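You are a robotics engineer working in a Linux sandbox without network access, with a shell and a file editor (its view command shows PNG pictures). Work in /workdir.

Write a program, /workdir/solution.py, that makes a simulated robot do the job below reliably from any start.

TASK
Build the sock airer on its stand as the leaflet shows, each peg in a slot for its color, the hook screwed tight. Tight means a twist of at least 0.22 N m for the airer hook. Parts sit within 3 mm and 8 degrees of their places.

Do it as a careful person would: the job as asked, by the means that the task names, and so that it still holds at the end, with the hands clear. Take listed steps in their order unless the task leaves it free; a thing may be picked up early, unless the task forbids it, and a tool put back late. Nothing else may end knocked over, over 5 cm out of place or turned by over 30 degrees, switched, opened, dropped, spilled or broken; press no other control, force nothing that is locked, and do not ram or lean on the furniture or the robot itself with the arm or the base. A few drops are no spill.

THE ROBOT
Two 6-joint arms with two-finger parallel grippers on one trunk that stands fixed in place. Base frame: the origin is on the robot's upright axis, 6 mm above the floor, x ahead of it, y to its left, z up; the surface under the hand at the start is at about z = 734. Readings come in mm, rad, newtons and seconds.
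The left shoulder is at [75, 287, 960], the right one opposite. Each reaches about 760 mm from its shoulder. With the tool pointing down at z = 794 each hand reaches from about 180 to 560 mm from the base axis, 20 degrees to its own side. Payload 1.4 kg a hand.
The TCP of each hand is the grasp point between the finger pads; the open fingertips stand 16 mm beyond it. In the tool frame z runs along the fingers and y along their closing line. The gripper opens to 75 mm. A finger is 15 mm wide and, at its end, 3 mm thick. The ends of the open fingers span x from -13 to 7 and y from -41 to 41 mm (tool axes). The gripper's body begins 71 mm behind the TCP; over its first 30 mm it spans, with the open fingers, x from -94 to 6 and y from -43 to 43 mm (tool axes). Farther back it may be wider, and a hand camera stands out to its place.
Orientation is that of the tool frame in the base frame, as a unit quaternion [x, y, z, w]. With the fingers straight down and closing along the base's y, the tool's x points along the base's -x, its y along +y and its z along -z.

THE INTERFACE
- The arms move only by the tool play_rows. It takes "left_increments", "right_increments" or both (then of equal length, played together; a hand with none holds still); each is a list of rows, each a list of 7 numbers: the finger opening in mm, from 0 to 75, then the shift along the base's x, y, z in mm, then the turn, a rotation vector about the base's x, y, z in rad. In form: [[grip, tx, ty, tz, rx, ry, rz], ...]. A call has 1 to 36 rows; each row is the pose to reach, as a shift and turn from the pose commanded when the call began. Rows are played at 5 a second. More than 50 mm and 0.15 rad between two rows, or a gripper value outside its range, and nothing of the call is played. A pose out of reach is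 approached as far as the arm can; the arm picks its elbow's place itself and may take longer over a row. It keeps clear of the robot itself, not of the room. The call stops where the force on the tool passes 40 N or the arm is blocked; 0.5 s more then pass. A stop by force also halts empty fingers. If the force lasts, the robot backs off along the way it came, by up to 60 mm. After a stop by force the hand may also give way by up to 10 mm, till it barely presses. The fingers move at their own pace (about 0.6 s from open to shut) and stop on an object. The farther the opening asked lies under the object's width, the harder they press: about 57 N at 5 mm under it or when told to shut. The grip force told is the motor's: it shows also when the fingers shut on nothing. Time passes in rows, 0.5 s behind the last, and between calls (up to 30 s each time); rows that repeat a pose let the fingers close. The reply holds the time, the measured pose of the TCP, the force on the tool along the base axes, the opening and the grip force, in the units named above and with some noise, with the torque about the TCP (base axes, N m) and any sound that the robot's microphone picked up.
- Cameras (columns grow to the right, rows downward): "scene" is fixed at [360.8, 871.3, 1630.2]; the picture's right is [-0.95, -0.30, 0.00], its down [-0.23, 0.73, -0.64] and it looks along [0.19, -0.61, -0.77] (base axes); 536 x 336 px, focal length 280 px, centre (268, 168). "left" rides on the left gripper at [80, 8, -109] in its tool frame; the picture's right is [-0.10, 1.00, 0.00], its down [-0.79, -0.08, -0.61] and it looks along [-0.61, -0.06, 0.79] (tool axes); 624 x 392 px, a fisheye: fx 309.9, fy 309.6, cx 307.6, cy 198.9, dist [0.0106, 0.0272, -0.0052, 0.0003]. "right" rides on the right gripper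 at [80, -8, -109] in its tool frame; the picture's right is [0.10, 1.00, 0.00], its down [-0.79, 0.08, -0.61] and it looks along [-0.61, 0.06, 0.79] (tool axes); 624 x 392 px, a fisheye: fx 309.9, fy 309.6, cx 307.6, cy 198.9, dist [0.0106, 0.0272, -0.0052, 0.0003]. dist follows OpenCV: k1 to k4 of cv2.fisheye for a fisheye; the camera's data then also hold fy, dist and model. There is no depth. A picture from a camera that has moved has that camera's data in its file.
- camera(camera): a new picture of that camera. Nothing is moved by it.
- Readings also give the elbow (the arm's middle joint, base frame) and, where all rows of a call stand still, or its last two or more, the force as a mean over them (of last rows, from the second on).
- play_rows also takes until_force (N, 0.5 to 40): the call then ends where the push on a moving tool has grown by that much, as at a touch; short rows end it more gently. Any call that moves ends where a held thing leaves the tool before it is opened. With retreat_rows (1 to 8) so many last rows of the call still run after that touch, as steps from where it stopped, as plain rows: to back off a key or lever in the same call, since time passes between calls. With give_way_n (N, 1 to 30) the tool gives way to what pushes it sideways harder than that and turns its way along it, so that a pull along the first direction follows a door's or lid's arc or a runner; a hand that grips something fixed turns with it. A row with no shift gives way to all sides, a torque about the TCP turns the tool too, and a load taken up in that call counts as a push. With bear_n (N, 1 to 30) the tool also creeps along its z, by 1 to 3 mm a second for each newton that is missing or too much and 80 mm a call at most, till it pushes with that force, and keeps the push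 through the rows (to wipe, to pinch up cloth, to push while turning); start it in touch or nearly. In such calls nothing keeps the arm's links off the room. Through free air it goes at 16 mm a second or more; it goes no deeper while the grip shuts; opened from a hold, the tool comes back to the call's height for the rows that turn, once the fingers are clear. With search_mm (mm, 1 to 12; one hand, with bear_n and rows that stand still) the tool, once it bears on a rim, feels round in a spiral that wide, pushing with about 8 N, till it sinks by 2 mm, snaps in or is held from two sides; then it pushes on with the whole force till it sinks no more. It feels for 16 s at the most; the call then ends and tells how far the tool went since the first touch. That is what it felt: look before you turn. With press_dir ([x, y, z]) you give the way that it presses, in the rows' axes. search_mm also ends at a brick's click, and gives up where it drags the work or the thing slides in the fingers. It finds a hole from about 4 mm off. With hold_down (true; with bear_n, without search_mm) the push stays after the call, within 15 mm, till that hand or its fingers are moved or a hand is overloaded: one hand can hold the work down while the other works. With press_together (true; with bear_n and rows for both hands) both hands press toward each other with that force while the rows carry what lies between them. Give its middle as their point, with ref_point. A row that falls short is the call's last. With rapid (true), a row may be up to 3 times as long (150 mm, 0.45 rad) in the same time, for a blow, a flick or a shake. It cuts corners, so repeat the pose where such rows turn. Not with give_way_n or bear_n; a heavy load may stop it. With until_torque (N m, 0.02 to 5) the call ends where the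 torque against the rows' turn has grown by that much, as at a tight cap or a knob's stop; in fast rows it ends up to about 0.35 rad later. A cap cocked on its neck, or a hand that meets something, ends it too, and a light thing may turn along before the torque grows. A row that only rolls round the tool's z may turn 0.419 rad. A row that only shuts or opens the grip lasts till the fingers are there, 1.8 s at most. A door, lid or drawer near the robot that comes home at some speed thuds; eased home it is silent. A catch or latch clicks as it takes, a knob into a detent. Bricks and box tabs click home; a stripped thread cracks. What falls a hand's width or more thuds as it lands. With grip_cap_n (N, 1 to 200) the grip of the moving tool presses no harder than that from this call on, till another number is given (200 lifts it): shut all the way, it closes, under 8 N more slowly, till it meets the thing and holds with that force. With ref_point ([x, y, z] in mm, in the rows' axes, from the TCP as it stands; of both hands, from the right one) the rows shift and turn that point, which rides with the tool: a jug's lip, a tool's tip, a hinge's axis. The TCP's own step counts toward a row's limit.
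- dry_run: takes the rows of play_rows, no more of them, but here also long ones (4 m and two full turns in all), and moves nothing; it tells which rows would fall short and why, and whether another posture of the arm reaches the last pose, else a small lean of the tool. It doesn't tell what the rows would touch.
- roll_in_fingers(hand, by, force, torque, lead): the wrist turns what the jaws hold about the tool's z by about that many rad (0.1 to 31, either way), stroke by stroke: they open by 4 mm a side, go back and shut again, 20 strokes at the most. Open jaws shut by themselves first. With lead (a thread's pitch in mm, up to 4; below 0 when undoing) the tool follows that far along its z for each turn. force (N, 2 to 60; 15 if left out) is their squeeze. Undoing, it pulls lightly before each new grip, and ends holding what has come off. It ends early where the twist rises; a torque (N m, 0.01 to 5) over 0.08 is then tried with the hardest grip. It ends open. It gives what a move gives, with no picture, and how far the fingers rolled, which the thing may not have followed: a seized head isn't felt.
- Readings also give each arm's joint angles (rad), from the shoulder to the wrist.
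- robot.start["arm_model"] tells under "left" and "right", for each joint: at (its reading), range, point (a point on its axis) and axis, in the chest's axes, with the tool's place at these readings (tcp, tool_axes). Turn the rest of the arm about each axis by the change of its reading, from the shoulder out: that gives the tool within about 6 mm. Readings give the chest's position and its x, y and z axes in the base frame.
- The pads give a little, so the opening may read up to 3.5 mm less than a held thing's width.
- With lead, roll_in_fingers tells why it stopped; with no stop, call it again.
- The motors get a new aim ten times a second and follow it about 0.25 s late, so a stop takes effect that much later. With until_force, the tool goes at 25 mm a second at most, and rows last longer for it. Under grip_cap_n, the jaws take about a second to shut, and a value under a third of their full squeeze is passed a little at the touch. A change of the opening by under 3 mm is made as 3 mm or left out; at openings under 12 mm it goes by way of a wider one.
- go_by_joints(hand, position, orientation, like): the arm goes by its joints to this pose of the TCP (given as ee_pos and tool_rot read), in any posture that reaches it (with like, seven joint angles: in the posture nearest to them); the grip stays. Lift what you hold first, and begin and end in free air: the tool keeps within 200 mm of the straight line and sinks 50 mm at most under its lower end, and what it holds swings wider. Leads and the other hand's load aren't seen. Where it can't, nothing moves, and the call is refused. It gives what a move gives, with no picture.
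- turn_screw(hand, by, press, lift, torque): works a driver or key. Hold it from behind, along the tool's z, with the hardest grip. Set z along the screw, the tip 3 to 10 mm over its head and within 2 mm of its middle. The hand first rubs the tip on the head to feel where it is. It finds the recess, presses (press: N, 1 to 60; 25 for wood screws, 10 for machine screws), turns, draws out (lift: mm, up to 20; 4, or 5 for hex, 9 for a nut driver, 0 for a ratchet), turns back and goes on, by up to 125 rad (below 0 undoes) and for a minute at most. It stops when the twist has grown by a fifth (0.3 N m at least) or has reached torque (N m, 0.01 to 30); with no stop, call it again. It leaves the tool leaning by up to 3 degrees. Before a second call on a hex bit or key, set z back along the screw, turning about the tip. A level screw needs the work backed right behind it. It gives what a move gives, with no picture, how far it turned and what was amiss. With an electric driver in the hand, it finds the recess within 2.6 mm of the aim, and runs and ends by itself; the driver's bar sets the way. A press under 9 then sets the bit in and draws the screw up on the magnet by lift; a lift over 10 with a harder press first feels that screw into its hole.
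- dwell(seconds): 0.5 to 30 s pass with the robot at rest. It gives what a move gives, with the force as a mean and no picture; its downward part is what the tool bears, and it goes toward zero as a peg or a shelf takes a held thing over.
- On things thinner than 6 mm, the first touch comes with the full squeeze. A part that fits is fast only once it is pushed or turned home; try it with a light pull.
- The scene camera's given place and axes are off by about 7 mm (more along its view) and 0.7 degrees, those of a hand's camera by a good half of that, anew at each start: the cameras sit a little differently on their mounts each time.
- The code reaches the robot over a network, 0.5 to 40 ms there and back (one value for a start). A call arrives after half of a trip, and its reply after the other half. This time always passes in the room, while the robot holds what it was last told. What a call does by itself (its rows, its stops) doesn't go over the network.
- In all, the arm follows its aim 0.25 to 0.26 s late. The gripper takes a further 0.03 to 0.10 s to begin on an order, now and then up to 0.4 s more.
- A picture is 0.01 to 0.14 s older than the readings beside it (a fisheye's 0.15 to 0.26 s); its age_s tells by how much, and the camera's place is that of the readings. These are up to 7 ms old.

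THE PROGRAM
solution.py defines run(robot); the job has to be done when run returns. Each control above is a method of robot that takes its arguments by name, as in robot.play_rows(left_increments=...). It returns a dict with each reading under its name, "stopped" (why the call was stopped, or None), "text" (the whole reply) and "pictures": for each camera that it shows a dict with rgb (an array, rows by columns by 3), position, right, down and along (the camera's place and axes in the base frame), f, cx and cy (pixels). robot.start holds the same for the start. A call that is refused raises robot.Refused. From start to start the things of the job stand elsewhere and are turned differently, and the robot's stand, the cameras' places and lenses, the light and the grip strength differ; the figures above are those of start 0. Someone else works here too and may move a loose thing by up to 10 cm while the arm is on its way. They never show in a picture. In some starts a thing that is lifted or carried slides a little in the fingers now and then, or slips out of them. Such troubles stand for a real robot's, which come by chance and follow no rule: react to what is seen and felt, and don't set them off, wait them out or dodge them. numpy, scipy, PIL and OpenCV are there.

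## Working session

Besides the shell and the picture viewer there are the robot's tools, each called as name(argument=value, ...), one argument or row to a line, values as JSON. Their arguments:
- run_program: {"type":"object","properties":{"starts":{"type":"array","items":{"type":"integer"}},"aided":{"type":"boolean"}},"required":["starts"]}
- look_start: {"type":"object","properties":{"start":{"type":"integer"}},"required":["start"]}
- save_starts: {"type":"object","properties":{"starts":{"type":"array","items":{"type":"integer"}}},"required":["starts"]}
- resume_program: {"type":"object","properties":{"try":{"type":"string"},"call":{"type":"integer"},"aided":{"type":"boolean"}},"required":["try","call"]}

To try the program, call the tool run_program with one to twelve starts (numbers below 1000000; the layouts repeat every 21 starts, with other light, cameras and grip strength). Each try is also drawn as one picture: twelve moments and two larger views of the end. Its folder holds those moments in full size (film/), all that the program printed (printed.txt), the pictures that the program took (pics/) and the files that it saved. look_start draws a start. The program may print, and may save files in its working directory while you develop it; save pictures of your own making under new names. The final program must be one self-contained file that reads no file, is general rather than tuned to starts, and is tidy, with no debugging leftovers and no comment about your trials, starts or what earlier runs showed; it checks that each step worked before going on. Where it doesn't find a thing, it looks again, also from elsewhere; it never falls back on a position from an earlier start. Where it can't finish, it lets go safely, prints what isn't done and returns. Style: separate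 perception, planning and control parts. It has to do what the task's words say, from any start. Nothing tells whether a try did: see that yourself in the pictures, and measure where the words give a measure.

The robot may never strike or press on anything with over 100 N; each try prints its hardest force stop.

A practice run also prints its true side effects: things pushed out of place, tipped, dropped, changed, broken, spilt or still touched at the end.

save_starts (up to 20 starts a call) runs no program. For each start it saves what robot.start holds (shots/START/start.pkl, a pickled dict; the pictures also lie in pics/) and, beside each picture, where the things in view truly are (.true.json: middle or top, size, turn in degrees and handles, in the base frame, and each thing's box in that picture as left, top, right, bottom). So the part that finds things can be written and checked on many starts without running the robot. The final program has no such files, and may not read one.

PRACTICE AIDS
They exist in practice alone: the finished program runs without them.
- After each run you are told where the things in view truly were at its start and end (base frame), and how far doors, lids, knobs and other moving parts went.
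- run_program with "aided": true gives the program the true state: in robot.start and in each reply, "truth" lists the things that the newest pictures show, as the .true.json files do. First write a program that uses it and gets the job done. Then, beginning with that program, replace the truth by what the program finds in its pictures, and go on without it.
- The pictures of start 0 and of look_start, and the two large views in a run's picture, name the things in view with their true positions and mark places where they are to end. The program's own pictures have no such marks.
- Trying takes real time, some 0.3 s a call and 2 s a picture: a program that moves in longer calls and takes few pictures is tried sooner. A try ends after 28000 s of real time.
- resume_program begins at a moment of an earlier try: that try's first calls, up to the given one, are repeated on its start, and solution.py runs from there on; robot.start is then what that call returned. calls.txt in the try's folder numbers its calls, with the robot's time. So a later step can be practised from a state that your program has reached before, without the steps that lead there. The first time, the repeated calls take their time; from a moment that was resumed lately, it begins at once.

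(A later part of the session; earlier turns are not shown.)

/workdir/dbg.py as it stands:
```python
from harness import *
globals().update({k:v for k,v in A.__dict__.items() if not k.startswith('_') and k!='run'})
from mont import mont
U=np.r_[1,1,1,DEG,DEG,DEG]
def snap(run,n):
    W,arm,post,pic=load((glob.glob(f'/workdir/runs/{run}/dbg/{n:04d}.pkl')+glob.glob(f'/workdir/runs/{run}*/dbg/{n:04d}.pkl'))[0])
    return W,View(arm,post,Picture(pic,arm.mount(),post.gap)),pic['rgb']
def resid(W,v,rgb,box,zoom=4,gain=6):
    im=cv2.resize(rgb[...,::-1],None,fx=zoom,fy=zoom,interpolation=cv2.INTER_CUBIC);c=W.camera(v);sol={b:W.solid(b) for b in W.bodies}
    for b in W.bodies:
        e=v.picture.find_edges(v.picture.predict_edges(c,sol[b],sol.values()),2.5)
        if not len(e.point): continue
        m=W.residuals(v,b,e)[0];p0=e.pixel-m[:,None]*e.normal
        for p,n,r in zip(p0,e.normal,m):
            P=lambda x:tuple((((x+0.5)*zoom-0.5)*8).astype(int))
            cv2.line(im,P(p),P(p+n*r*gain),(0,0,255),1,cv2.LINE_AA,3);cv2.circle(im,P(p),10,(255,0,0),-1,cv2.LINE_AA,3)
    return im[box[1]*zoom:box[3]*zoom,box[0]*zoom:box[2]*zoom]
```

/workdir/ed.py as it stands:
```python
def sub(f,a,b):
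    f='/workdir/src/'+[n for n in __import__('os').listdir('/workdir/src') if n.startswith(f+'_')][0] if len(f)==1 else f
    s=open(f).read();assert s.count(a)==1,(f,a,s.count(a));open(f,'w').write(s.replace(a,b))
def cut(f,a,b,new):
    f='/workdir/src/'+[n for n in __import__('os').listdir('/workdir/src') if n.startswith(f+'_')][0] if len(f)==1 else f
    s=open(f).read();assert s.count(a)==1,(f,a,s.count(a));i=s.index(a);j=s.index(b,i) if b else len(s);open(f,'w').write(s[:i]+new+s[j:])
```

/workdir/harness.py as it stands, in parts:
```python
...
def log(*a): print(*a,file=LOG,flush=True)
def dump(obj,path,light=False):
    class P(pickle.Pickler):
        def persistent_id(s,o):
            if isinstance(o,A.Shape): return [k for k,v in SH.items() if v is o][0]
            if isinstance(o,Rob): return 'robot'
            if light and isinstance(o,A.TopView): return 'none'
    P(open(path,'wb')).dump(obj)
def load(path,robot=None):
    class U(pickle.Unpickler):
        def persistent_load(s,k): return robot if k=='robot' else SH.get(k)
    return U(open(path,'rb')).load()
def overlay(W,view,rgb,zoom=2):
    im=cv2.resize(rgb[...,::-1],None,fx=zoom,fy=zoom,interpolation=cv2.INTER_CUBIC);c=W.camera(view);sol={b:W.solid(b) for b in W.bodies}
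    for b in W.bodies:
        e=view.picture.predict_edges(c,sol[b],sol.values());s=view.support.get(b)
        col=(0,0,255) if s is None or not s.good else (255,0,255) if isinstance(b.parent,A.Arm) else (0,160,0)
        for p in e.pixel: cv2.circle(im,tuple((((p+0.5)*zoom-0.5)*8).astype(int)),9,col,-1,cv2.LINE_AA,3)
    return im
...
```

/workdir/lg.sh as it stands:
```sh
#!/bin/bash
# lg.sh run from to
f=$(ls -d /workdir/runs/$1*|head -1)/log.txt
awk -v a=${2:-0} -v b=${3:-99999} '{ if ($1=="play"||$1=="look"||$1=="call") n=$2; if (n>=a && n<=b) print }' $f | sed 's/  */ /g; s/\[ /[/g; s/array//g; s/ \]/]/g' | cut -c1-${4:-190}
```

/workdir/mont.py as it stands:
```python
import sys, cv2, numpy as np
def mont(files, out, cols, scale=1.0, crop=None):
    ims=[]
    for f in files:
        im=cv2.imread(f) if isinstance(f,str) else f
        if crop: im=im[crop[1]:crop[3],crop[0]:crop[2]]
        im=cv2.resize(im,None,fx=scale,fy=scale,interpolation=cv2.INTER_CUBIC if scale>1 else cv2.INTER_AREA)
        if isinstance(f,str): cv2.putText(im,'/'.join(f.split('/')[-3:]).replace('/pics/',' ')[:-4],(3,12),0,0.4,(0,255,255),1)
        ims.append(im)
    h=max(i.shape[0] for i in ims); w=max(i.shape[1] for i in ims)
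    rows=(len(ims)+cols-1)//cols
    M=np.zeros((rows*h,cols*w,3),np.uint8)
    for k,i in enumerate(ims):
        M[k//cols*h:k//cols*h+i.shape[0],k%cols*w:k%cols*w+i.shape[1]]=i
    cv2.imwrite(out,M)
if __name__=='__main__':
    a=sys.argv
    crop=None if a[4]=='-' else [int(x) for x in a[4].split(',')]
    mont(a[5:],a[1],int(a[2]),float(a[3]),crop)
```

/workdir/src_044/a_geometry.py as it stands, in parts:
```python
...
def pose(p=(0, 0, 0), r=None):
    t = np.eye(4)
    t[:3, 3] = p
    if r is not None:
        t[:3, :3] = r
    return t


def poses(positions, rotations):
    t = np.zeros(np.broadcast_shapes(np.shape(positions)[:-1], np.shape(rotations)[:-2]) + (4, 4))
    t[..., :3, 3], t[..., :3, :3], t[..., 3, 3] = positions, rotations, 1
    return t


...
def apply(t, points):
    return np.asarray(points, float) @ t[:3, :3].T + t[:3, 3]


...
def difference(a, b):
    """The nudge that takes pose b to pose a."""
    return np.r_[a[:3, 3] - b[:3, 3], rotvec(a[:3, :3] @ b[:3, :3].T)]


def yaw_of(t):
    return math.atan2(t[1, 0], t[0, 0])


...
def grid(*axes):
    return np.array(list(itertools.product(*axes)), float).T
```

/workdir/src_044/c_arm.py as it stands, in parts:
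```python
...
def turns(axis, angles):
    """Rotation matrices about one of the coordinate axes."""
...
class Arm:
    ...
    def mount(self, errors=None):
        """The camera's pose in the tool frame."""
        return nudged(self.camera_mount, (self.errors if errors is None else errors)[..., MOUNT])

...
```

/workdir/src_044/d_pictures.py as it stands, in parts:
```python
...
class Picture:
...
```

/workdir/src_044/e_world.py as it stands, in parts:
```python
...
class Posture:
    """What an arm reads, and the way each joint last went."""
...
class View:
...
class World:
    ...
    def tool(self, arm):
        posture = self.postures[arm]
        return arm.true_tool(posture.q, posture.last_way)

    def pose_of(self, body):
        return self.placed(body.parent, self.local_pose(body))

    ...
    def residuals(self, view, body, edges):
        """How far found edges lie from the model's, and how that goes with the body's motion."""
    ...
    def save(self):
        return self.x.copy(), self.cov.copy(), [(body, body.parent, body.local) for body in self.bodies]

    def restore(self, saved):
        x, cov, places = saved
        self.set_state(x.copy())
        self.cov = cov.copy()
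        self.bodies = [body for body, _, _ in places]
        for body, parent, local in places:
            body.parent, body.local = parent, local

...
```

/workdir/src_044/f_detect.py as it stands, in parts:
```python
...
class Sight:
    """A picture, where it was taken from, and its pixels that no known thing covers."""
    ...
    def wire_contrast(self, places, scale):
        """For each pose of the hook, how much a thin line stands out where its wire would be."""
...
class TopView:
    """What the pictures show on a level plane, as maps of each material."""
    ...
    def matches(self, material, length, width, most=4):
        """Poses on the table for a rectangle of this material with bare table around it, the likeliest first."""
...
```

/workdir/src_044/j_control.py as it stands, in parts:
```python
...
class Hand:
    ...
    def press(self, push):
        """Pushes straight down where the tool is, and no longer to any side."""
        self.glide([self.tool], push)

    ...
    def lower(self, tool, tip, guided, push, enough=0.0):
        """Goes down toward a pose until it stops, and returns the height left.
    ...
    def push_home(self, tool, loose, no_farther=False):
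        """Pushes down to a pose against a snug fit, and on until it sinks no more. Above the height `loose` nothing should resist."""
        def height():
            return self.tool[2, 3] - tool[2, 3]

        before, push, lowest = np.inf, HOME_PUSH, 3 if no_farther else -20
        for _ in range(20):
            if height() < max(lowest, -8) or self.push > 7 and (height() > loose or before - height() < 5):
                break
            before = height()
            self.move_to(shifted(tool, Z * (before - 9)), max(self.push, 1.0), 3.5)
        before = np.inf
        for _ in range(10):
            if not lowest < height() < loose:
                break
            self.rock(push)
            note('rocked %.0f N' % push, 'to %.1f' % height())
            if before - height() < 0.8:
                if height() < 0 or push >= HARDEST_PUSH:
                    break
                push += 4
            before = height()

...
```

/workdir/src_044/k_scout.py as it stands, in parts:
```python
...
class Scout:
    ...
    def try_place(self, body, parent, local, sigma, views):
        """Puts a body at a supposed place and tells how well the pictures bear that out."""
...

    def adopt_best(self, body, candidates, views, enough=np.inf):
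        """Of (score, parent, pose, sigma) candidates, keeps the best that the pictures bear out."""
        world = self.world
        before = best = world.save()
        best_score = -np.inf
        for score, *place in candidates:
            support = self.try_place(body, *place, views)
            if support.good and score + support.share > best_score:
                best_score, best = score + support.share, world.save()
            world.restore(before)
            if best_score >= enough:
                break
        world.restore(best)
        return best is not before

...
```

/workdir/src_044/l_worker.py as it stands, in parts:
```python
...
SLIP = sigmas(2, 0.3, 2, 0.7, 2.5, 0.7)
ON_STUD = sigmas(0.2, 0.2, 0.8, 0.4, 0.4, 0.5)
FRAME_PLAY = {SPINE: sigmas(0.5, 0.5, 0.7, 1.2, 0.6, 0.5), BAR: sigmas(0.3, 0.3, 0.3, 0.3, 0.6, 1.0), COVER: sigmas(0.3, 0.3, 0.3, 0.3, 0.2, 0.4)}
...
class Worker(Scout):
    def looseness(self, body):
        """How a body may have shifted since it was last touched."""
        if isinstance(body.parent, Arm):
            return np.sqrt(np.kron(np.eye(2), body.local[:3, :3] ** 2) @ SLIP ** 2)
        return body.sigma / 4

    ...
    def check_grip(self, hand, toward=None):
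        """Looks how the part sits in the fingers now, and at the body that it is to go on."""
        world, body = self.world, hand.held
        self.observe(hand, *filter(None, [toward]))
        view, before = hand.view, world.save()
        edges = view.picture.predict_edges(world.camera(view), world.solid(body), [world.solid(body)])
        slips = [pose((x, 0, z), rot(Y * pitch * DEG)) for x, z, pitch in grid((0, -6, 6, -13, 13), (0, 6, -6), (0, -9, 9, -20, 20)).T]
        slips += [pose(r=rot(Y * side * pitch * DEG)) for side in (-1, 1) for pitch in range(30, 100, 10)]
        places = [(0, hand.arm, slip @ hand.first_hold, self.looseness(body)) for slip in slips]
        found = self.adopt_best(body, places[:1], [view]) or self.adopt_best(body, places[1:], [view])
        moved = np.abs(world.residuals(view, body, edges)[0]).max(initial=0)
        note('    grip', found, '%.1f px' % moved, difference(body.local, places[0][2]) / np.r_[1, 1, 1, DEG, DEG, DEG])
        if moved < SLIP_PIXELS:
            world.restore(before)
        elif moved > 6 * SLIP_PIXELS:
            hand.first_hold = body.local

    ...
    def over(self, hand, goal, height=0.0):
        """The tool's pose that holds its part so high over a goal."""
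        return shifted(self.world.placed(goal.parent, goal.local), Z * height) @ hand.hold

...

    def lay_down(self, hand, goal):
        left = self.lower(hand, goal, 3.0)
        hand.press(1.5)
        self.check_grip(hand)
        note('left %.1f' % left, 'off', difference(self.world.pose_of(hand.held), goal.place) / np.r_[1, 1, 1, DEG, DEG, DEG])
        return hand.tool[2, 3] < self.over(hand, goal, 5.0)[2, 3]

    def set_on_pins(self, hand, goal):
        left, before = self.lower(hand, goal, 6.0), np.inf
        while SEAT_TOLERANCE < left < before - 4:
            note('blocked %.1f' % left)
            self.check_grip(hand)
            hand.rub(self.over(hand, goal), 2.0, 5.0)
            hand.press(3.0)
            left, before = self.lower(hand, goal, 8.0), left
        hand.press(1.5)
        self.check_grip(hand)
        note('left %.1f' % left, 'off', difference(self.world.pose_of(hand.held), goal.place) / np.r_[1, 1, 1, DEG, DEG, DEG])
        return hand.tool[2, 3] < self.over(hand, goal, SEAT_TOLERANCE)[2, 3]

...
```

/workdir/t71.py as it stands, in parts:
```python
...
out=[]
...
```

View /workdir/v/m.png

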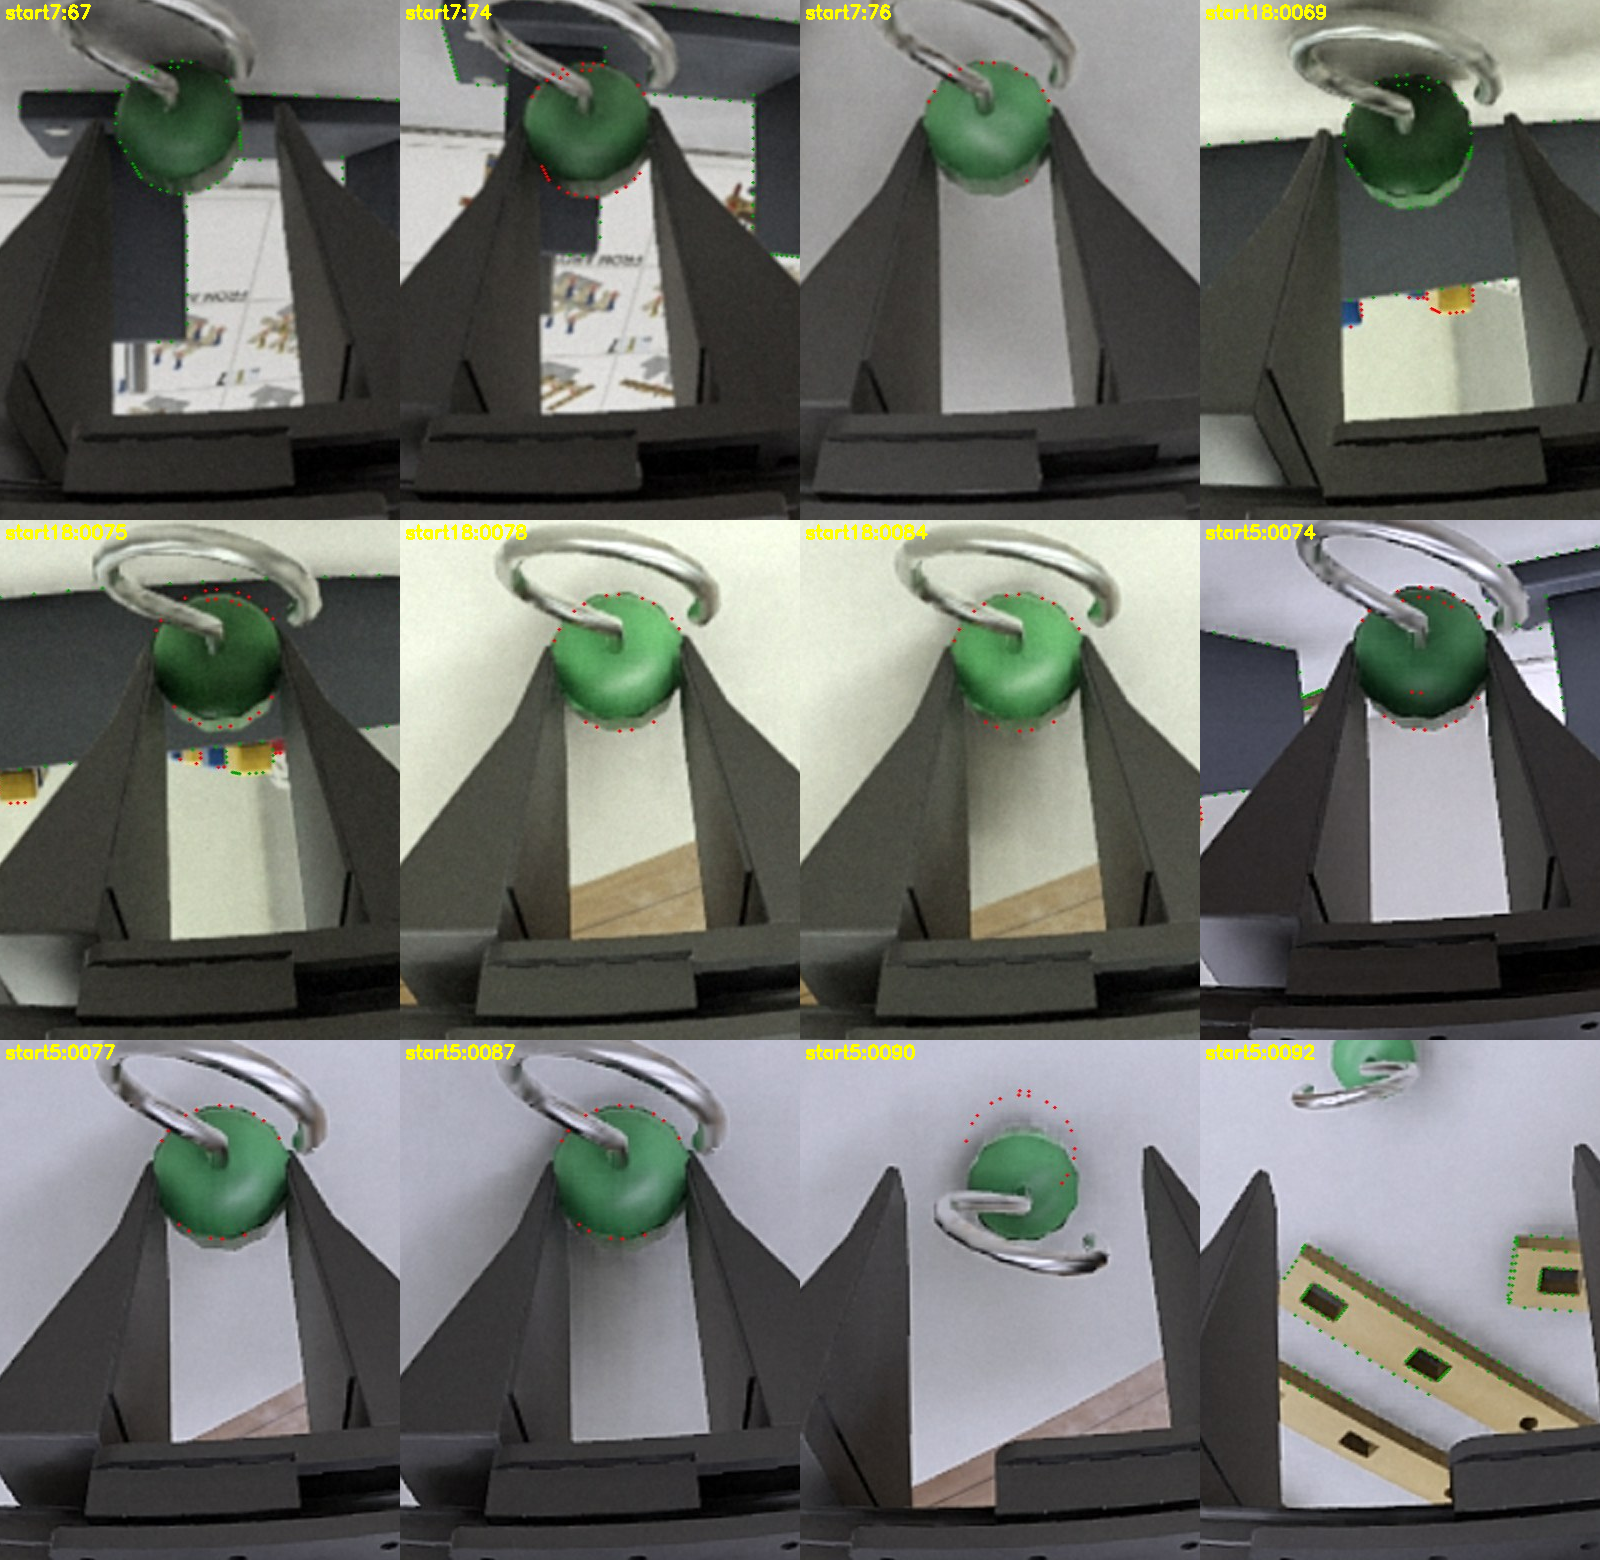

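```bash
cd /workdir && cat t71.py; cat > t81.py <<'E'
import re,sys,glob
for f in sorted(glob.glob('runs/04[34]_*/log.txt')):
    body='';out=[];n=0
    for l in open(f):
        if l.startswith('route'): body=l.split()[1]
        m=re.match(r'\s*look (\d+)',l)
        if m: n=m[1]
        m=re.match(r'\s*grip (\w+) ([\d.]+) px \[(.*)\]',l)
        if m and (float(m[2])>3.5 or m[1]=='False'):
            v=list(map(float,m[3].split()));out.append('%s%s%s(%.0f,%.0f,%.0f°)'%(body[:2],n,'' if m[1]=='True' else 'F',v[0],v[2],v[4]))
    print(f[5:-8],' '.join(out)[:420])
E
python3 t81.py
```

```text
"""dataset of frame pegs with true pride"""
from dbg import *
out=[]
for run in sys.argv[1:]:
    lines=open(f'runs/{run}/log.txt').read().split('\n');on=False;ns=[];last=None
    for l in lines:
        if 'hook screwed tight' in l and 'Done' in l: on=True
        if l.startswith('  look'): last=int(l.split()[1])
        if on and l.startswith('seat'): ns.append((last,'confirm'))
    looks=[int(l.split()[1]) for l in lines if l.startswith('  look')]
    if any('Done: every' in l for l in lines): ns+=[(n,'final') for n in looks[-6:]]
    for n,kind in ns:
        if run=='043_start9' and n>550: break
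        W,arm,post,pic=load(f'runs/{run}/dbg/{n:04d}.pkl');T=pic['truth'];T=T.get('things',[]) if isinstance(T,dict) else T
        if not T: continue
        tool=W.tool(arm)
        for bi,b in enumerate(W.bodies):
            if b.name=='cross bar': slots=[(s*x,BAR_HEIGHT,c) for s in(-1,1) for x,c in((INNER_SLOT,YELLOW),(OUTER_SLOT,BLUE))]
            elif b.name=='spine': slots=[(s*END_SLOT,SPINE_HEIGHT,RED) for s in(-1,1)]
            else: continue
            for x,z,c in slots:
                p=W.placed(b,pose((x,0,z)))[:3,3]
                if kind=='confirm' and norm(apply(tool,Z*12)[:2]-p[:2])>22: continue
                t=[t for t in T if 'hanging peg' in t['name'] and norm(np.array(t['centre'][:2])-p[:2])<20]
                sp=[t for t in T if 'spine' in t['name']]
                if not t: continue
                out.append(dict(run=run,n=n,kind=kind,bi=bi,slot=(x,0,z),colour=c,z=t[0]['centre'][2],tilt=t[0].get('tilt'),scale=W.scale))
for run in sys.argv[1:]:
    R=[o for o in out if o['run']==run]
    for red in (0,1):
        zs=[o['z'] for o in R if (o['colour']==RED)==red]
        for o in R:
            if (o['colour']==RED)==red: o['pride']=o['z']-np.mean([z for z in zs if z<min(zs)+1.5])
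pickle.dump(out,open('prides.pkl','wb'))
print(len(out),[(o['run'][4:],o['n'],round(o['pride'],1),o['tilt']) for o in out if o['pride']>1.4])
043_start1 cr202(0,-1,0°) co298(0,0,1°) ho317(-7,6,-10°) ho343(3,-4,5°) pe535(3,-2,-6°) pe537(1,1,0°) pe588(1,1,2°) pe611(-2,-2,-0°) pe615(-0,-2,3°) pe686(1,-2,-1°) pe800(-1,-0,-0°) pe840(1,2,0°) pe1042(0,-0,3°) pe1082(-1,-0,-2°)
043_start11 cr522(-2,-1,-0°) cr583(1,-1,0°)
043_start13 ho98(0,6,20°) sp159(-2,-0,-0°) sp176(2,0,1°) cr192(-1,-1,-0°) cr212(-2,-2,-2°) co317(-0,-0,1°) pe676(-1,-0,-2°) pe782(-2,-0,-2°) pe813(1,-1,1°) pe859(1,-1,3°) pe861(-1,0,-2°) pe888(-2,-2,-2°) pe934(-2,-0,-1°) pe1005(-4,0,-2°) pe1055(1,3,-5°) pe1120(-3,0,-1°) pe1184(1,3,-1°)
043_start17 cr128(-2,-0,-0°) cr201(-1,-1,0°) cr229(-1,-1,-0°) co286(-0,-0,0°) co303(-0,-0,0°) ho323(-1,-3,-21°) pe499(-1,-1,-2°) pe599(-1,-2,-3°) pe642(3,-1,0°) pe686(-1,-1,-2°) pe763(-2,-1,-2°) pe851(-2,-0,-1°) pe887(-2,-1,-1°) pe978(-0,2,0°) pe1080(-2,1,-1°)
043_start20 cr236(0,-0,-0°) pe474(0,0,2°) pe476(-0,1,-3°) pe508(1,-1,5°) pe548(0,-1,-3°) pe552(-1,0,4°) pe621(-1,-1,-0°) pe652(-1,1,4°) pe687(0,1,-1°) pe721(-6,-2,1°) pe723(2,2,1°)
043_start5 ho72(2,6,20°) cr595(-2,-0,0°)
043_start7 ho73F(0,0,-0°) ho75(2,5,20°) co113(6,1,0°) co127(0,0,2°) pe471(-0,0,3°) pe543(-0,-1,-4°) pe545(2,2,1°) pe572(1,-0,-4°) pe576(-0,1,1°) pe607(-2,-0,-1°) pe651(-0,2,2°) pe653(-0,-0,-2°) pe709(-1,-2,-2°) pe711(0,-1,-4°) pe713(-0,-0,1°) pe756(-1,-3,-0°) pe785(-3,-0,-0°) pe826(1,2,0°) pe863(-2,1,-0°) pe942(2,-1,-0°) pe985(-1,0,-1°)
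043_start9 sp135(-0,0,0°) cr168(-1,0,-0°) co265(-1,-1,0°) pe507(7,-6,-10°) pe551F(0,0,0°) pe553F(0,0,0°) pe555F(0,0,0°) pe715(-2,-0,-2°) pe717(2,3,0°) pe3500(-2,-2,0°) pe4142(-0,-0,-2°) pe4842(4,-6,5°) pe4966F(4,-8,2°) pe5904(-2,1,-2°)
044_start11 ho73(-2,-1,3°) cr155(1,0,0°) pe518(-1,-0,-2°) pe596(-1,-1,-3°) pe600(-1,-1,2°) pe736(-3,-2,1°) pe740(-0,-0,0°) pe780(-3,-1,0°) pe817(-1,0,1°)
044_start14 
044_start16 ho94(0,6,20°) cr240(1,-1,0°) cr263(0,-2,-1°) cr294(-2,-5,-6°) cr301(-0,-1,-1°) pe886(-2,-1,-1°) pe1104(-1,-0,-1°) pe1106(2,1,1°) pe1329(0,-2,-4°)
044_start18 ho75(6,-4,20°) ho84(4,-5,-9°) ho111(-4,6,9°) ho130(-6,7,-9°) co177(-2,-0,0°) co192(1,0,1°) cr296(-0,-1,0°) pe522(-1,-0,-2°) pe555(-2,-2,1°) pe590(-1,-1,-2°) pe665(-0,0,-3°) pe704(-1,0,-2°) pe736(0,2,2°) pe815(1,3,-4°) pe849(-3,-0,-1°) pe928(-2,-1,-0°) pe930(0,2,0°) pe942(-0,1,-4°) pe986(-1,0,1°) pe1045(-1,0,-2°) pe1082(-1,2,4°)
044_start3 ho78F(-1,-0,1°) cr249(-3,-2,5°) cr304(1,2,4°) cr317(3,6,10°) cr331(2,5,7°) cr348(1,2,3°) cr362(2,2,4°) cr396(4,3,6°) cr409(3,4,8°) cr426F(0,-0,-0°) cr435(3,3,6°) cr444(9,-4,8°) cr453(-0,0,-0°) cr489(1,-6,7°) cr528(1,7,-4°) cr562(-4,-14,8°) cr575(-8,-18,12°)
044_start5 ho74(3,6,21°) cr197(-1,-1,-0°) cr226(-2,-2,0°) co264(2,1,2°) pe502(-1,-0,3°) pe535(-3,-1,-1°) pe605(0,-4,-1°) pe607(-0,0,-2°) pe609(-0,-0,5°) pe700(-2,1,-1°) pe742(-2,-1,-2°) pe814(-2,-1,-0°) pe850(-2,-0,-0°) pe881(-2,1,-2°)
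044_start7 ho74(8,-2,30°) ho297(-1,-1,1°) co319(2,-1,0°) co334(0,-0,1°) ho350(-3,2,-8°) ho352(-2,4,9°) ho359F(-2,4,9°) co499(1,-1,0°) pe710(1,-2,-3°) pe778(1,1,-3°) pe780(1,0,5°) pe817(-2,0,-1°) pe821(1,2,2°) pe879(1,-2,-5°) pe881(-0,-1,0°) pe883(0,-1,4°) pe921(-2,-0,-3°) pe966(-1,-2,-1°) pe1003(-1,2,-1°) pe1042(-3,0,0°) pe1044(1,3,0°) pe1290(-0,-0,-3°)
044_start9 ho74(-1,-2,1°) cr134(1,0,0°) co235(-1,-0,0°) co243(-1,-0,-0°) pe455(-1,-0,-3°) pe459(-0,-1,-1°) pe622(-0,-4,-1°) pe757(1,1,1°) pe914(-1,-2,1°) pe916(1,-0,-0°)
```

```bash
cd /workdir && cat dbg.py; cat > t82.py <<'E'
"""held hook pictures"""
from dbg import *
out=[]
for d in sorted(glob.glob('runs/04[2-9]_*')):
    first=None;on=False
    for l in open(d+'/log.txt'):
        if l.startswith('route'): on=l.split()[1]=='hook'
        if l.startswith('  look'): n=int(l.split()[1])
        if on and l.startswith('    grip'):
            W,arm,post,pic=load(f'{d}/dbg/{n:04d}.pkl');h=[b for b in W.bodies if b.name=='hook'][0]
            if not isinstance(h.parent,Arm): continue
            if not h.sigma.any(): first=h.local
            T=pic['truth'];T=T.get('things',[]) if isinstance(T,dict) else T or []
            T=[t for t in T if 'hook' in t['name']]
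            out.append((d,n,first,T[0] if T else None))
pickle.dump(out,open('held.pkl','wb'));print(len(out),sum(o[3] is not None for o in out),[o[3] for o in out if o[3]][0])
E
python3 t82.py
```

```text
from harness import *
globals().update({k:v for k,v in A.__dict__.items() if not k.startswith('_') and k!='run'})
from mont import mont
U=np.r_[1,1,1,DEG,DEG,DEG]
def snap(run,n):
    W,arm,post,pic=load((glob.glob(f'/workdir/runs/{run}/dbg/{n:04d}.pkl')+glob.glob(f'/workdir/runs/{run}*/dbg/{n:04d}.pkl'))[0])
    return W,View(arm,post,Picture(pic,arm.mount(),post.gap)),pic['rgb']
def resid(W,v,rgb,box,zoom=4,gain=6):
    im=cv2.resize(rgb[...,::-1],None,fx=zoom,fy=zoom,interpolation=cv2.INTER_CUBIC);c=W.camera(v);sol={b:W.solid(b) for b in W.bodies}
    for b in W.bodies:
        e=v.picture.find_edges(v.picture.predict_edges(c,sol[b],sol.values()),2.5)
        if not len(e.point): continue
        m=W.residuals(v,b,e)[0];p0=e.pixel-m[:,None]*e.normal
        for p,n,r in zip(p0,e.normal,m):
            P=lambda x:tuple((((x+0.5)*zoom-0.5)*8).astype(int))
            cv2.line(im,P(p),P(p+n*r*gain),(0,0,255),1,cv2.LINE_AA,3);cv2.circle(im,P(p),10,(255,0,0),-1,cv2.LINE_AA,3)
    return im[box[1]*zoom:box[3]*zoom,box[0]*zoom:box[2]*zoom]
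154 87 {'name': 'airer hook', 'centre': [380.0, 430.0, 766.0], 'size': [38.0, 30.0, 74.0], 'yaw': 166.0, 'tilt': 101, 'foot_top_z': [740.0, 792.0]}
```

```bash
cd /workdir && cat > t83.py <<'E'
from dbg import *
D=pickle.load(open('held.pkl','rb'));last=None;cnt=0
x,z,pitch,roll=grid((0,-4,4),(0,-4,4),np.arange(-90,91,3),(0,-8,8,-16,16))
for d,n,first,T in D:
    key=(d,first.tobytes());cnt=cnt+1 if key==last else 0;last=key
    if cnt>2: continue
    W,v,rgb=snap(d[5:],n);h=[b for b in W.bodies if b.name=='hook'][0];tool=W.tool(v.arm);s=Sight.of(W,v,W.bodies)
    t0=time.time()
    piv=pose(apply(first,Z*8))
    P=tool@piv@poses(np.c_[x,0*x,z],turns(1,pitch*DEG))@inv(piv)@first@poses((0,0,0),turns(2,roll*DEG))
    sc=s.wire_contrast(P,W.scale);k=np.argmax(sc-0.0004*abs(pitch)-0.003*(abs(x)+abs(z)));still=(x==0)&(z==0)&(abs(pitch)<4)
    c=lambda t:apply(t,W.scale*(HOOK.low+HOOK.high)/2)-T['centre'] if T else ''
    print(d[5:],n,'still %.2f best %.2f'%(sc[still].max(),sc[k]),np.array([x[k],z[k],pitch[k],roll[k]],int),c(tool@first),c(P[k]))
print(time.time()-t0)
E
python3 t83.py | sed 's/  */ /g; s/\[ /[/g' | tail -82
```

```text
043_start17 75 still 0.15 best 0.17 [-4 0 0 -8] [-0.7 -4.8 1.4] [2.8 -3. 1.5]
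043_start17 77 still 0.19 best 0.21 [-4 0 0 -8] [-1.2 -4.5 1.1] [-3.7 -1.4 1.3]
043_start17 85 still 0.09 best 0.09 [0 0 -3 -16] [-2. -3.1 1.3] [-2.1 -2.9 2.7]
043_start17 100 still 0.13 best 0.13 [0 0 3 16] [-0.2 -4.4 3.4] [-0.2 -4.6 2. ]
043_start17 102 still 0.14 best 0.14 [0 0 3 16] [-1.8 -5.4 1.6] [-1.5 -4. 1.3]
043_start17 110 still 0.14 best 0.14 [0 0 3 16] [-3.3 -4.9 2. ] [-3. -3.5 1.7]
043_start17 321 still 0.19 best 0.22 [-4 0 -18 -8] [-3.3 -5.1 1.4] [-1.7 -9.5 0.4]
043_start17 323 still 0.19 best 0.22 [0 -4 -21 -16] [-1.2 -2.7 3. ] [-0.2 -12.9 5.3]
043_start17 325 still 0.20 best 0.22 [4 0 0 8] [-1.4 -3.4 2.9] [-1.1 -7.2 4.1]
043_start20 70 still 0.27 best 0.29 [0 0 6 0] 
043_start20 72 still 0.29 best 0.29 [0 0 3 0] 
043_start20 79 still 0.20 best 0.20 [0 0 3 -8] 
043_start20 294 still 0.17 best 0.19 [0 0 -12 -16] 
043_start20 297 still 0.14 best 0.15 [0 0 6 -16] 
043_start20 299 still 0.13 best 0.18 [0 0 12 -16] 
043_start5 72 still 0.20 best 0.23 [-4 0 -3 0] [1.2 1.4 1.3] [3.9 0.5 2.7]
043_start5 75 still 0.19 best 0.24 [-4 0 -3 0] [2.5 0.3 3.2] [2.7 2.9 1.4]
043_start5 84 still 0.17 best 0.20 [4 0 12 -16] [2.3 1.1 3.5] [2.5 2.9 7.5]
043_start7 73 still 0.20 best 0.22 [0 4 6 8] [0.4 2.9 -1.2] [3. 3.8 -0.9]
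043_start7 75 still 0.17 best 0.19 [0 4 3 8] [-0.1 2.2 -0.8] [0.5 1.5 -3.7]
043_start7 80 still 0.17 best 0.17 [0 0 3 8] [0.5 1.4 -0.6] [-0.3 2.3 0.2]
043_start7 301 still 0.08 best 0.13 [0 0 -33 -8] 
043_start7 303 still 0.08 best 0.14 [0 -4 -27 -16] [0.7 2.3 0.3] [-7.3 -7.7 1.3]
043_start7 305 still 0.07 best 0.15 [0 0 75 -16] [1. 3.2 0.1] [17.1 23.4 -19.9]
043_start9 71 still 0.05 best 0.11 [0 4 27 16] 
043_start9 73 still 0.09 best 0.13 [0 4 27 16] 
043_start9 80 still 0.08 best 0.12 [0 -4 -9 16] 
043_start9 96 still 0.15 best 0.21 [0 0 6 -16] 
043_start9 98 still 0.16 best 0.22 [-4 4 3 -16] 
043_start9 108 still 0.15 best 0.16 [0 4 9 -16] 
043_start9 298 still 0.04 best 0.07 [0 -4 12 -16] 
043_start9 301 still 0.07 best 0.11 [0 -4 12 -16] 
043_start9 303 still 0.07 best 0.10 [-4 0 9 -8] 
044_start11 73 still 0.16 best 0.18 [0 0 9 16] 
044_start11 75 still 0.14 best 0.23 [-4 0 18 8] [-2.7 -5.4 0.6] [-1. -3.8 3.8]
044_start11 81 still 0.19 best 0.25 [0 4 0 -16] [-5.2 -1.1 2.4] [-2.4 0.7 0.2]
044_start11 295 still 0.15 best 0.18 [-4 0 0 -8] [-0.1 -2.2 -0. ] [-1.7 0.1 -2.8]
044_start11 297 still 0.15 best 0.18 [-4 0 0 -8] [-0.6 -2.3 -1.1] [1. -0.7 2.3]
044_start11 299 still 0.15 best 0.18 [-4 0 0 -16] [-1.6 -5.3 -1.3] [-0. -3.7 2. ]
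044_start16 94 still 0.12 best 0.12 [0 0 -3 8] 
044_start16 96 still 0.08 best 0.14 [0 0 6 0] 
044_start16 102 still 0.09 best 0.14 [0 0 6 0] 
044_start16 402 still 0.15 best 0.21 [0 0 24 16] 
044_start16 404 still 0.15 best 0.22 [-4 0 30 16] 
044_start16 406 still 0.17 best 0.20 [0 0 12 8] 
044_start18 75 still 0.16 best 0.19 [4 0 9 0] 
044_start18 78 still 0.25 best 0.30 [0 -4 0 0] 
044_start18 84 still 0.24 best 0.28 [0 -4 0 0] 
044_start18 362 still 0.13 best 0.21 [0 0 -18 -8] 
044_start18 364 still 0.13 best 0.20 [0 0 -18 -8] 
044_start18 366 still 0.12 best 0.18 [0 0 -18 -8] 
044_start3 67 still 0.16 best 0.17 [-4 0 3 16] 
044_start3 69 still 0.19 best 0.19 [0 0 0 16] 
044_start3 78 still 0.15 best 0.15 [0 0 0 16] 
044_start3 96 still 0.19 best 0.21 [-4 0 3 8] 
044_start3 98 still 0.24 best 0.24 [0 0 0 0] 
044_start3 105 still 0.24 best 0.24 [0 0 0 0] 
044_start5 74 still 0.26 best 0.26 [0 0 0 0] [0.9 1. 2.2] [0.9 1. 2.2]
044_start5 77 still 0.31 best 0.31 [0 0 0 0] [1.2 0.5 3.7] [1.2 0.5 3.7]
044_start5 87 still 0.30 best 0.30 [0 0 0 0] [2.7 0.1 3.6] [2.7 0.1 3.6]
044_start5 294 still 0.12 best 0.21 [-4 -4 -30 -8] [2.4 -0.5 2.1] [-9.2 -2.4 2.3]
044_start5 296 still 0.14 best 0.19 [-4 0 -21 -8] [1.7 0.1 1.2] [1.6 -7. -0.6]
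044_start5 298 still 0.15 best 0.20 [0 -4 -21 -16] [1.7 -0.4 3. ] [1.6 -11.8 4.9]
044_start7 74 still 0.14 best 0.16 [0 0 6 16] [-0.5 1.4 -1.2] [-1. 1.6 1.6]
044_start7 76 still 0.22 best 0.22 [0 0 0 0] [-1. 1.5 -1.5] [-1. 1.5 -1.5]
044_start7 81 still 0.22 best 0.22 [0 0 0 0] [-1.3 3.1 -1.1] [-1.3 3.1 -1.1]
044_start7 297 still 0.04 best 0.11 [0 4 42 -16] 
044_start7 299 still 0.05 best 0.14 [0 0 -9 8] [0.4 0.3 -0.9] [0.4 0.6 3.3]
044_start7 306 still 0.08 best 0.12 [4 0 39 16] [-0.6 -0.4 -1.1] [-0.9 -12.8 -17.5]
044_start7 350 still 0.11 best 0.11 [0 0 -3 0] [-0.6 -0.3 -0.8] [-0.7 0. 0.6]
044_start7 352 still 0.14 best 0.16 [-4 0 3 -8] [-0.1 2.4 -2.1] [2.8 -0.7 0. ]
044_start7 359 still 0.15 best 0.15 [0 0 -3 8] [-0.6 1.1 -2. ] [-1.6 2.1 -1.7]
044_start7 533 still 0.19 best 0.25 [0 0 -21 16] [-0.9 -0. -1.2] [-0.8 -9.6 -2.8]
044_start7 535 still 0.19 best 0.23 [0 0 -6 16] [0.1 2.3 -0.3] [-1.7 0.1 -0.5]
044_start7 537 still 0.17 best 0.21 [0 0 -6 16] [0.4 2.5 -0.8] [-1.3 0.3 -0.9]
044_start9 74 still 0.06 best 0.08 [0 0 30 -16] 
044_start9 76 still 0.08 best 0.08 [0 0 3 16] 
044_start9 86 still 0.09 best 0.12 [0 4 30 16] 
044_start9 263 still 0.07 best 0.07 [0 0 -6 -8] 
044_start9 266 still 0.09 best 0.11 [-4 0 21 -16] 
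044_start9 268 still 0.09 best 0.09 [0 0 12 -16] 
0.05144906044006348
```

```bash
cd /workdir && python3 - <<'E'
from ed import *
cut('l',"        slips = [pose((x, 0, z)","        if moved < SLIP_PIXELS","""        still = self.try_place(body, hand.arm, hand.first_hold, self.looseness(body), [view])
        if not still.good:
            world.restore(before)
            places = [(0, hand.arm, slip @ hand.first_hold, self.looseness(body)) for slip in (KNOB_SLIPS if body is self.hook else SLIPS)]
            self.adopt_best(body, places, [view], least=still.share + 0.3)
        moved = np.abs(world.residuals(view, body, edges)[0]).max(initial=0)
        note('    grip', still.good, '%.1f px' % moved, difference(body.local, hand.first_hold) / np.r_[1, 1, 1, DEG, DEG, DEG], '%.2f' % still.share)
""")
sub('l',"ON_STUD = ","""SLIPS = [pose((x, 0, z), rot(Y * pitch * DEG)) for x, z, pitch in np.c_[grid((0, -6, 6, -13, 13), (0, 6, -6), (0, -9, 9, -20, 20)),
                                                                      grid([0], [0], [*range(30, 100, 10), *range(-90, -20, 10)])].T]
KNOB_SLIPS = [pose((0.8 * way, 0, 0.6 * way)) for way in (-4, 4, -8, 8, -12, 12)]  # its outline shows only those across the line of sight
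ON_STUD = """)
sub('k',"def adopt_best(self, body, candidates, views, enough=np.inf):","def adopt_best(self, body, candidates, views, least=-np.inf, enough=np.inf):")
sub('k',"        best_score = -np.inf\n","        best_score = least\n")
cut('l',"    def lay_down","    def set_on_pins","""    def lay_down(self, hand, goal):
        left = self.lower(hand, goal, 3.0)
        hand.press(1.5)
        self.check_grip(hand)
        note('left %.1f' % left, 'off', difference(self.world.pose_of(hand.held), goal.place) / np.r_[1, 1, 1, DEG, DEG, DEG])
        return hand.tool[2, 3] < self.over(hand, goal, 6 if hand.held in self.strips else 12)[2, 3]

""")
E
./lg.sh 044_start5 575 600 200 | grep -v truth | cut -c1-170; grep -h "^rocked" runs/044_*/log.txt | awk '{print $2}' | sort | uniq -c;  grep -h "^   play" runs/044_start{5,7,9,11,16,18}/log.txt | sed 's/.* F \[//; s/\].*//' | awk '{f=sqrt($1*$1+$2*$2+$3*$3); h[int(f/5)*5]++} END{for(k in h) print k,h[k]}' | sort -n | tr '\n' ';'
```

```text
 look 575 l 0.84 cross:54/0.85/11/0.91 d0.4
 grip True 2.2 px [-0.6 0. -0.8 0.2 -0.5 -0.1]
 play 576 2 1.4s tool [419.3 274.1 938.5] f [1.6 0. -1.9] tw 0.05/0.03 F [-0.1 0. 0.8] gap 16.1 
 look 577 l 0.83 cross:49/0.80/5/1.00 d1.5
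 grip True 2.9 px [-2.1 0. -1.7 -0.1 2. -0.]
 play 578 1 1.2s tool [421. 275.1 932.] f [0.5 0. -0.5] tw 0.04/0.02 F [2.4 -0.2 0.4] gap 16.1 
 play 579 1 0.8s tool [420.8 275.1 931.3] f [1.2 0.1 -1.1] tw 0.05/-0.00 F [0. -0.4 0.9] gap 16.1 
 play 580 1 0.7s tool [421.9 275. 930.1] f [1.4 0.1 -1.] tw 0.05/-0.01 F [-0.2 0. -0.4] gap 16.1 
 play 581 1 0.8s tool [425.8 275. 930.6] f [1.3 -0. -1.5] tw 0.05/0.04 F [-0.3 0.4 1.4] gap 16.1 
 play 582 1 0.7s tool [423.1 275.2 926.9] f [-0.5 0. 0.6] tw 0.06/-0.00 F [0.7 -0.4 -0.1] gap 16.1 
 play 583 4 1.4s tool [422.5 275.9 913.5] f [2.2 -0.1 -3.3] tw 0.01/-0.04 F [-1.1 -0.2 4.5] gap 16.1 
entry -16.6 [-0.9 1.]
 play 584 4 1.3s tool [419.3 275.5 900.6] f [1.1 -0.1 -4.6] tw 0.02/-0.01 F [0.9 -0.4 2.6] gap 16.1 
 play 585 4 1.3s tool [418.9 275.6 885.8] f [0. -0.1 -4.5] tw 0.01/-0.00 F [0.3 0.6 4.4] gap 16.1 
 play 586 3 1.2s tool [419.4 275.6 870.2] f [-0.9 -0.1 -3.2] tw 0.01/-0.00 F [0.2 0.8 2.7] gap 16.1 
 play 587 3 1.2s tool [419.7 275.1 864.3] f [6.6 -0.5 -11.7] tw -0.02/0.05 F [-5.9 1.2 12.8] gap 16.1 
 play 588 6 1.8s tool [417.5 275.5 858.6] f [7.3 -0.4 -21.3] tw -0.05/-0.03 F [-10.6 0.5 22.6] gap 16.1 
 call 589 play_rows stopped in row 7 (left hand): the force on the tool passed its limit at 40 N (the readings are from after the stop); the commanded pose is now the mea
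 play 590 1 0.7s tool [420.7 274.7 865.8] f [0.5 0.1 -1.6] tw 0.00/-0.02 F [-1.1 -1. 2.7] gap 16.1 
 play 591 3 1.4s tool [419.8 274.1 865.2] f [1. 0.2 -1.9] tw 0.01/-0.01 F [-1.3 0.5 0.9] gap 28.3 
 play 592 4 1.3s tool [418.6 272.8 893.4] f [-2.6 0.6 3.9] tw 0.03/-0.06 F [-0.8 -0.7 -1.1] gap 28.3 
 look 593 l 0.85 cross:56/0.93/11/1.00 d1.8
seat [0.1 0.1 0.2 0.1 -0.3 -0.1]
route peg 1.4 [('right', '32', 'w17', ([7.7, 0. , 19.8]), ([426.6, 60.5, 849.]), 0.0)]
realigned [0. 0. 0. 0. 0.1 0.]
 play 595 15 3.5s tool [172.8 548.8 1028.5] f [-0.3 -0.3 2.1] tw -0.03/0.01 F [-0.7 0.6 -0.9] gap 28.3 
 play 596 26 629.5s tool [486.9 -258.1 861.] f [0. 0.6 -1.] tw -0.06/-0.00 F [1.4 0.1 0.] gap 29.0 
 look 597 r 0.83 peg:14/0.86/9/0.78 d1.2
 play 598 2 1.3s tool [488. -254.6 841.2] f [-0.1 0.6 -0.9] tw -0.14/-0.00 F [0.5 -0.4 -0.1] gap 29.0 
 play 599 1 0.8s tool [487.9 -254.6 841.7] f [-0.1 0.6 -0.7] tw -0.21/-0.02 F [-0.3 0.2 0.3] gap 29.0 
 play 600 2 0.9s tool [486.8 -254.1 834.6] f [-0. 0.8 -1.6] tw -0.24/-0.02 F [1.5 -0.3 -0.2] gap 29.0 
    203 12
      2 16
      2 20
0 4259;5 795;10 257;15 11;20 3;
```

```bash
cd /workdir && python3 - <<'E'
from ed import *
sub('j',"if height() < max(lowest, -8) or self.push > 7 and","if height() < max(lowest, -8) or self.push > 10 or self.push > 7 and")
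E
ls runs/044_start14 runs/044_start14/pics | head -70 | tr '\n' ' '; head -c 700 runs/044_start14/pics/010*.json; head -12 runs/044_start14/calls.txt | cut -c1-200; grep -l "survey_dir\|log.pkl" *.py
```

```text
runs/044_start14: calls.txt ck_end.pkl dbg film film.png log.txt pics printed.txt solution.py  runs/044_start14/pics: 000_left.json 000_left.png 000_right.json 000_right.png 000_scene.json 000_scene.png 001_right.json 001_right.png 002_left.json 002_left.png 006_right.json 006_right.png 009_right.json 009_right.png 011_right.json 011_right.png 014_right.json 014_right.png 016_right.json 016_right.png 022_left.json 022_left.png 024_left.json 024_left.png 027_left.json 027_left.png 029_left.json 029_left.png 032_left.json 032_left.png 034_left.json 034_left.png 037_left.json 037_left.png 039_left.json 039_left.png 041_left.json 041_left.png 044_left.json 044_left.png 046_left.json 046_left.png 050_right.json 050_right.png 052_right.json 052_right.png 054_right.json 054_right.png 057_right.json 057_right.png 061_left.json 061_left.png 063_left.json 063_left.png 066_left.json 066_left.png 068_left.json 068_left.png 1 0.0 s camera
2 0.1 s camera
3 5.4 s play_rows
4 8.4 s play_rows
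5 8.4 s camera
6 12.2 s play_rows
7 12.2 s camera
8 14.8 s play_rows
9 14.8 s camera
10 18.3 s play_rows
11 18.3 s camera
12 21.1 s play_rows
lay.py
lib0.py
off.py
sfm.py
t11.py
t15.py
t31.py
t4.py
t6.py
t7.py
t8.pyhead: cannot open 'runs/044_start14/pics/010*.json' for reading: No such file or directory
```

```bash
cd /workdir && cat >> dbg.py <<'E'
import json
def views_of(run,a=0,b=10**9):
    J,_=load(f'/workdir/runs/{run}/ck_end.pkl');W=J.world;out=[]
    for f in sorted(glob.glob(f'/workdir/runs/{run}/pics/*.json')):
        n,side=os.path.basename(f)[:-5].split('_')[:2]
        if side=='scene' or not a<=int(n)<=b: continue
        c=json.load(open(f));c['rgb']=cv2.imread(f[:-4]+'png')[...,::-1];arm=W.arms[side]
        t=pose(c['position'],Rotation.from_matrix(np.array([c['right'],c['down'],c['along']]).T).as_matrix())
        v=View(arm,Posture(arm.ik(t@inv(arm.camera_mount)),np.zeros(6),75),Picture(c,arm.mount(),75));v.rgb=c['rgb'];v.n=int(n);out.append(v)
    return J,W,out
E
cat > t84.py <<'E'
from dbg import *
J,W,V=views_of('044_start14',1,58)
print(W.scale,W.table,W.pose_of(J.rack)[:3,3])
top=TopView([Sight.of(W,v) for v in V],W.table+8)
for p in top.matches(DARK,*(W.scale*(STAND.high-STAND.low)[:2])):
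    s=W.save();print(p[:2,3],yaw_of(p)/DEG,J.try_place(J.stand,None,p,ON_TABLE,V));W.restore(s)
im=np.dstack([top.maps[DARK],top.maps[WOOD],top.maps[None]*.5]);im=(im[::-1,::-1]*255).astype(np.uint8)[:330,150:700]
mont([cv2.resize(im,(624,392))]+[overlay(W,v,np.ascontiguousarray(v.rgb),1) for v in V if v.n in(22,34,37,50,52)],'v/m.png',2)
E
python3 t84.py
```

```text
1.0367001957447481 739.4698882505876 [ 455.8 -259.1  739.5]
[ 638.2 -224.5] 90.19090159942095 Support(count=234, share=0.1111111111111111, cross_count=180, cross_share=0.05555555555555555)
[-137.4 -737.3] 84.5280296694283 Support(count=101, share=0.1782178217821782, cross_count=67, cross_share=0.22388059701492538)
[ 637.4 -196.6] 91.31584830548591 Support(count=276, share=0.13768115942028986, cross_count=208, cross_share=0.09134615384615384)
```

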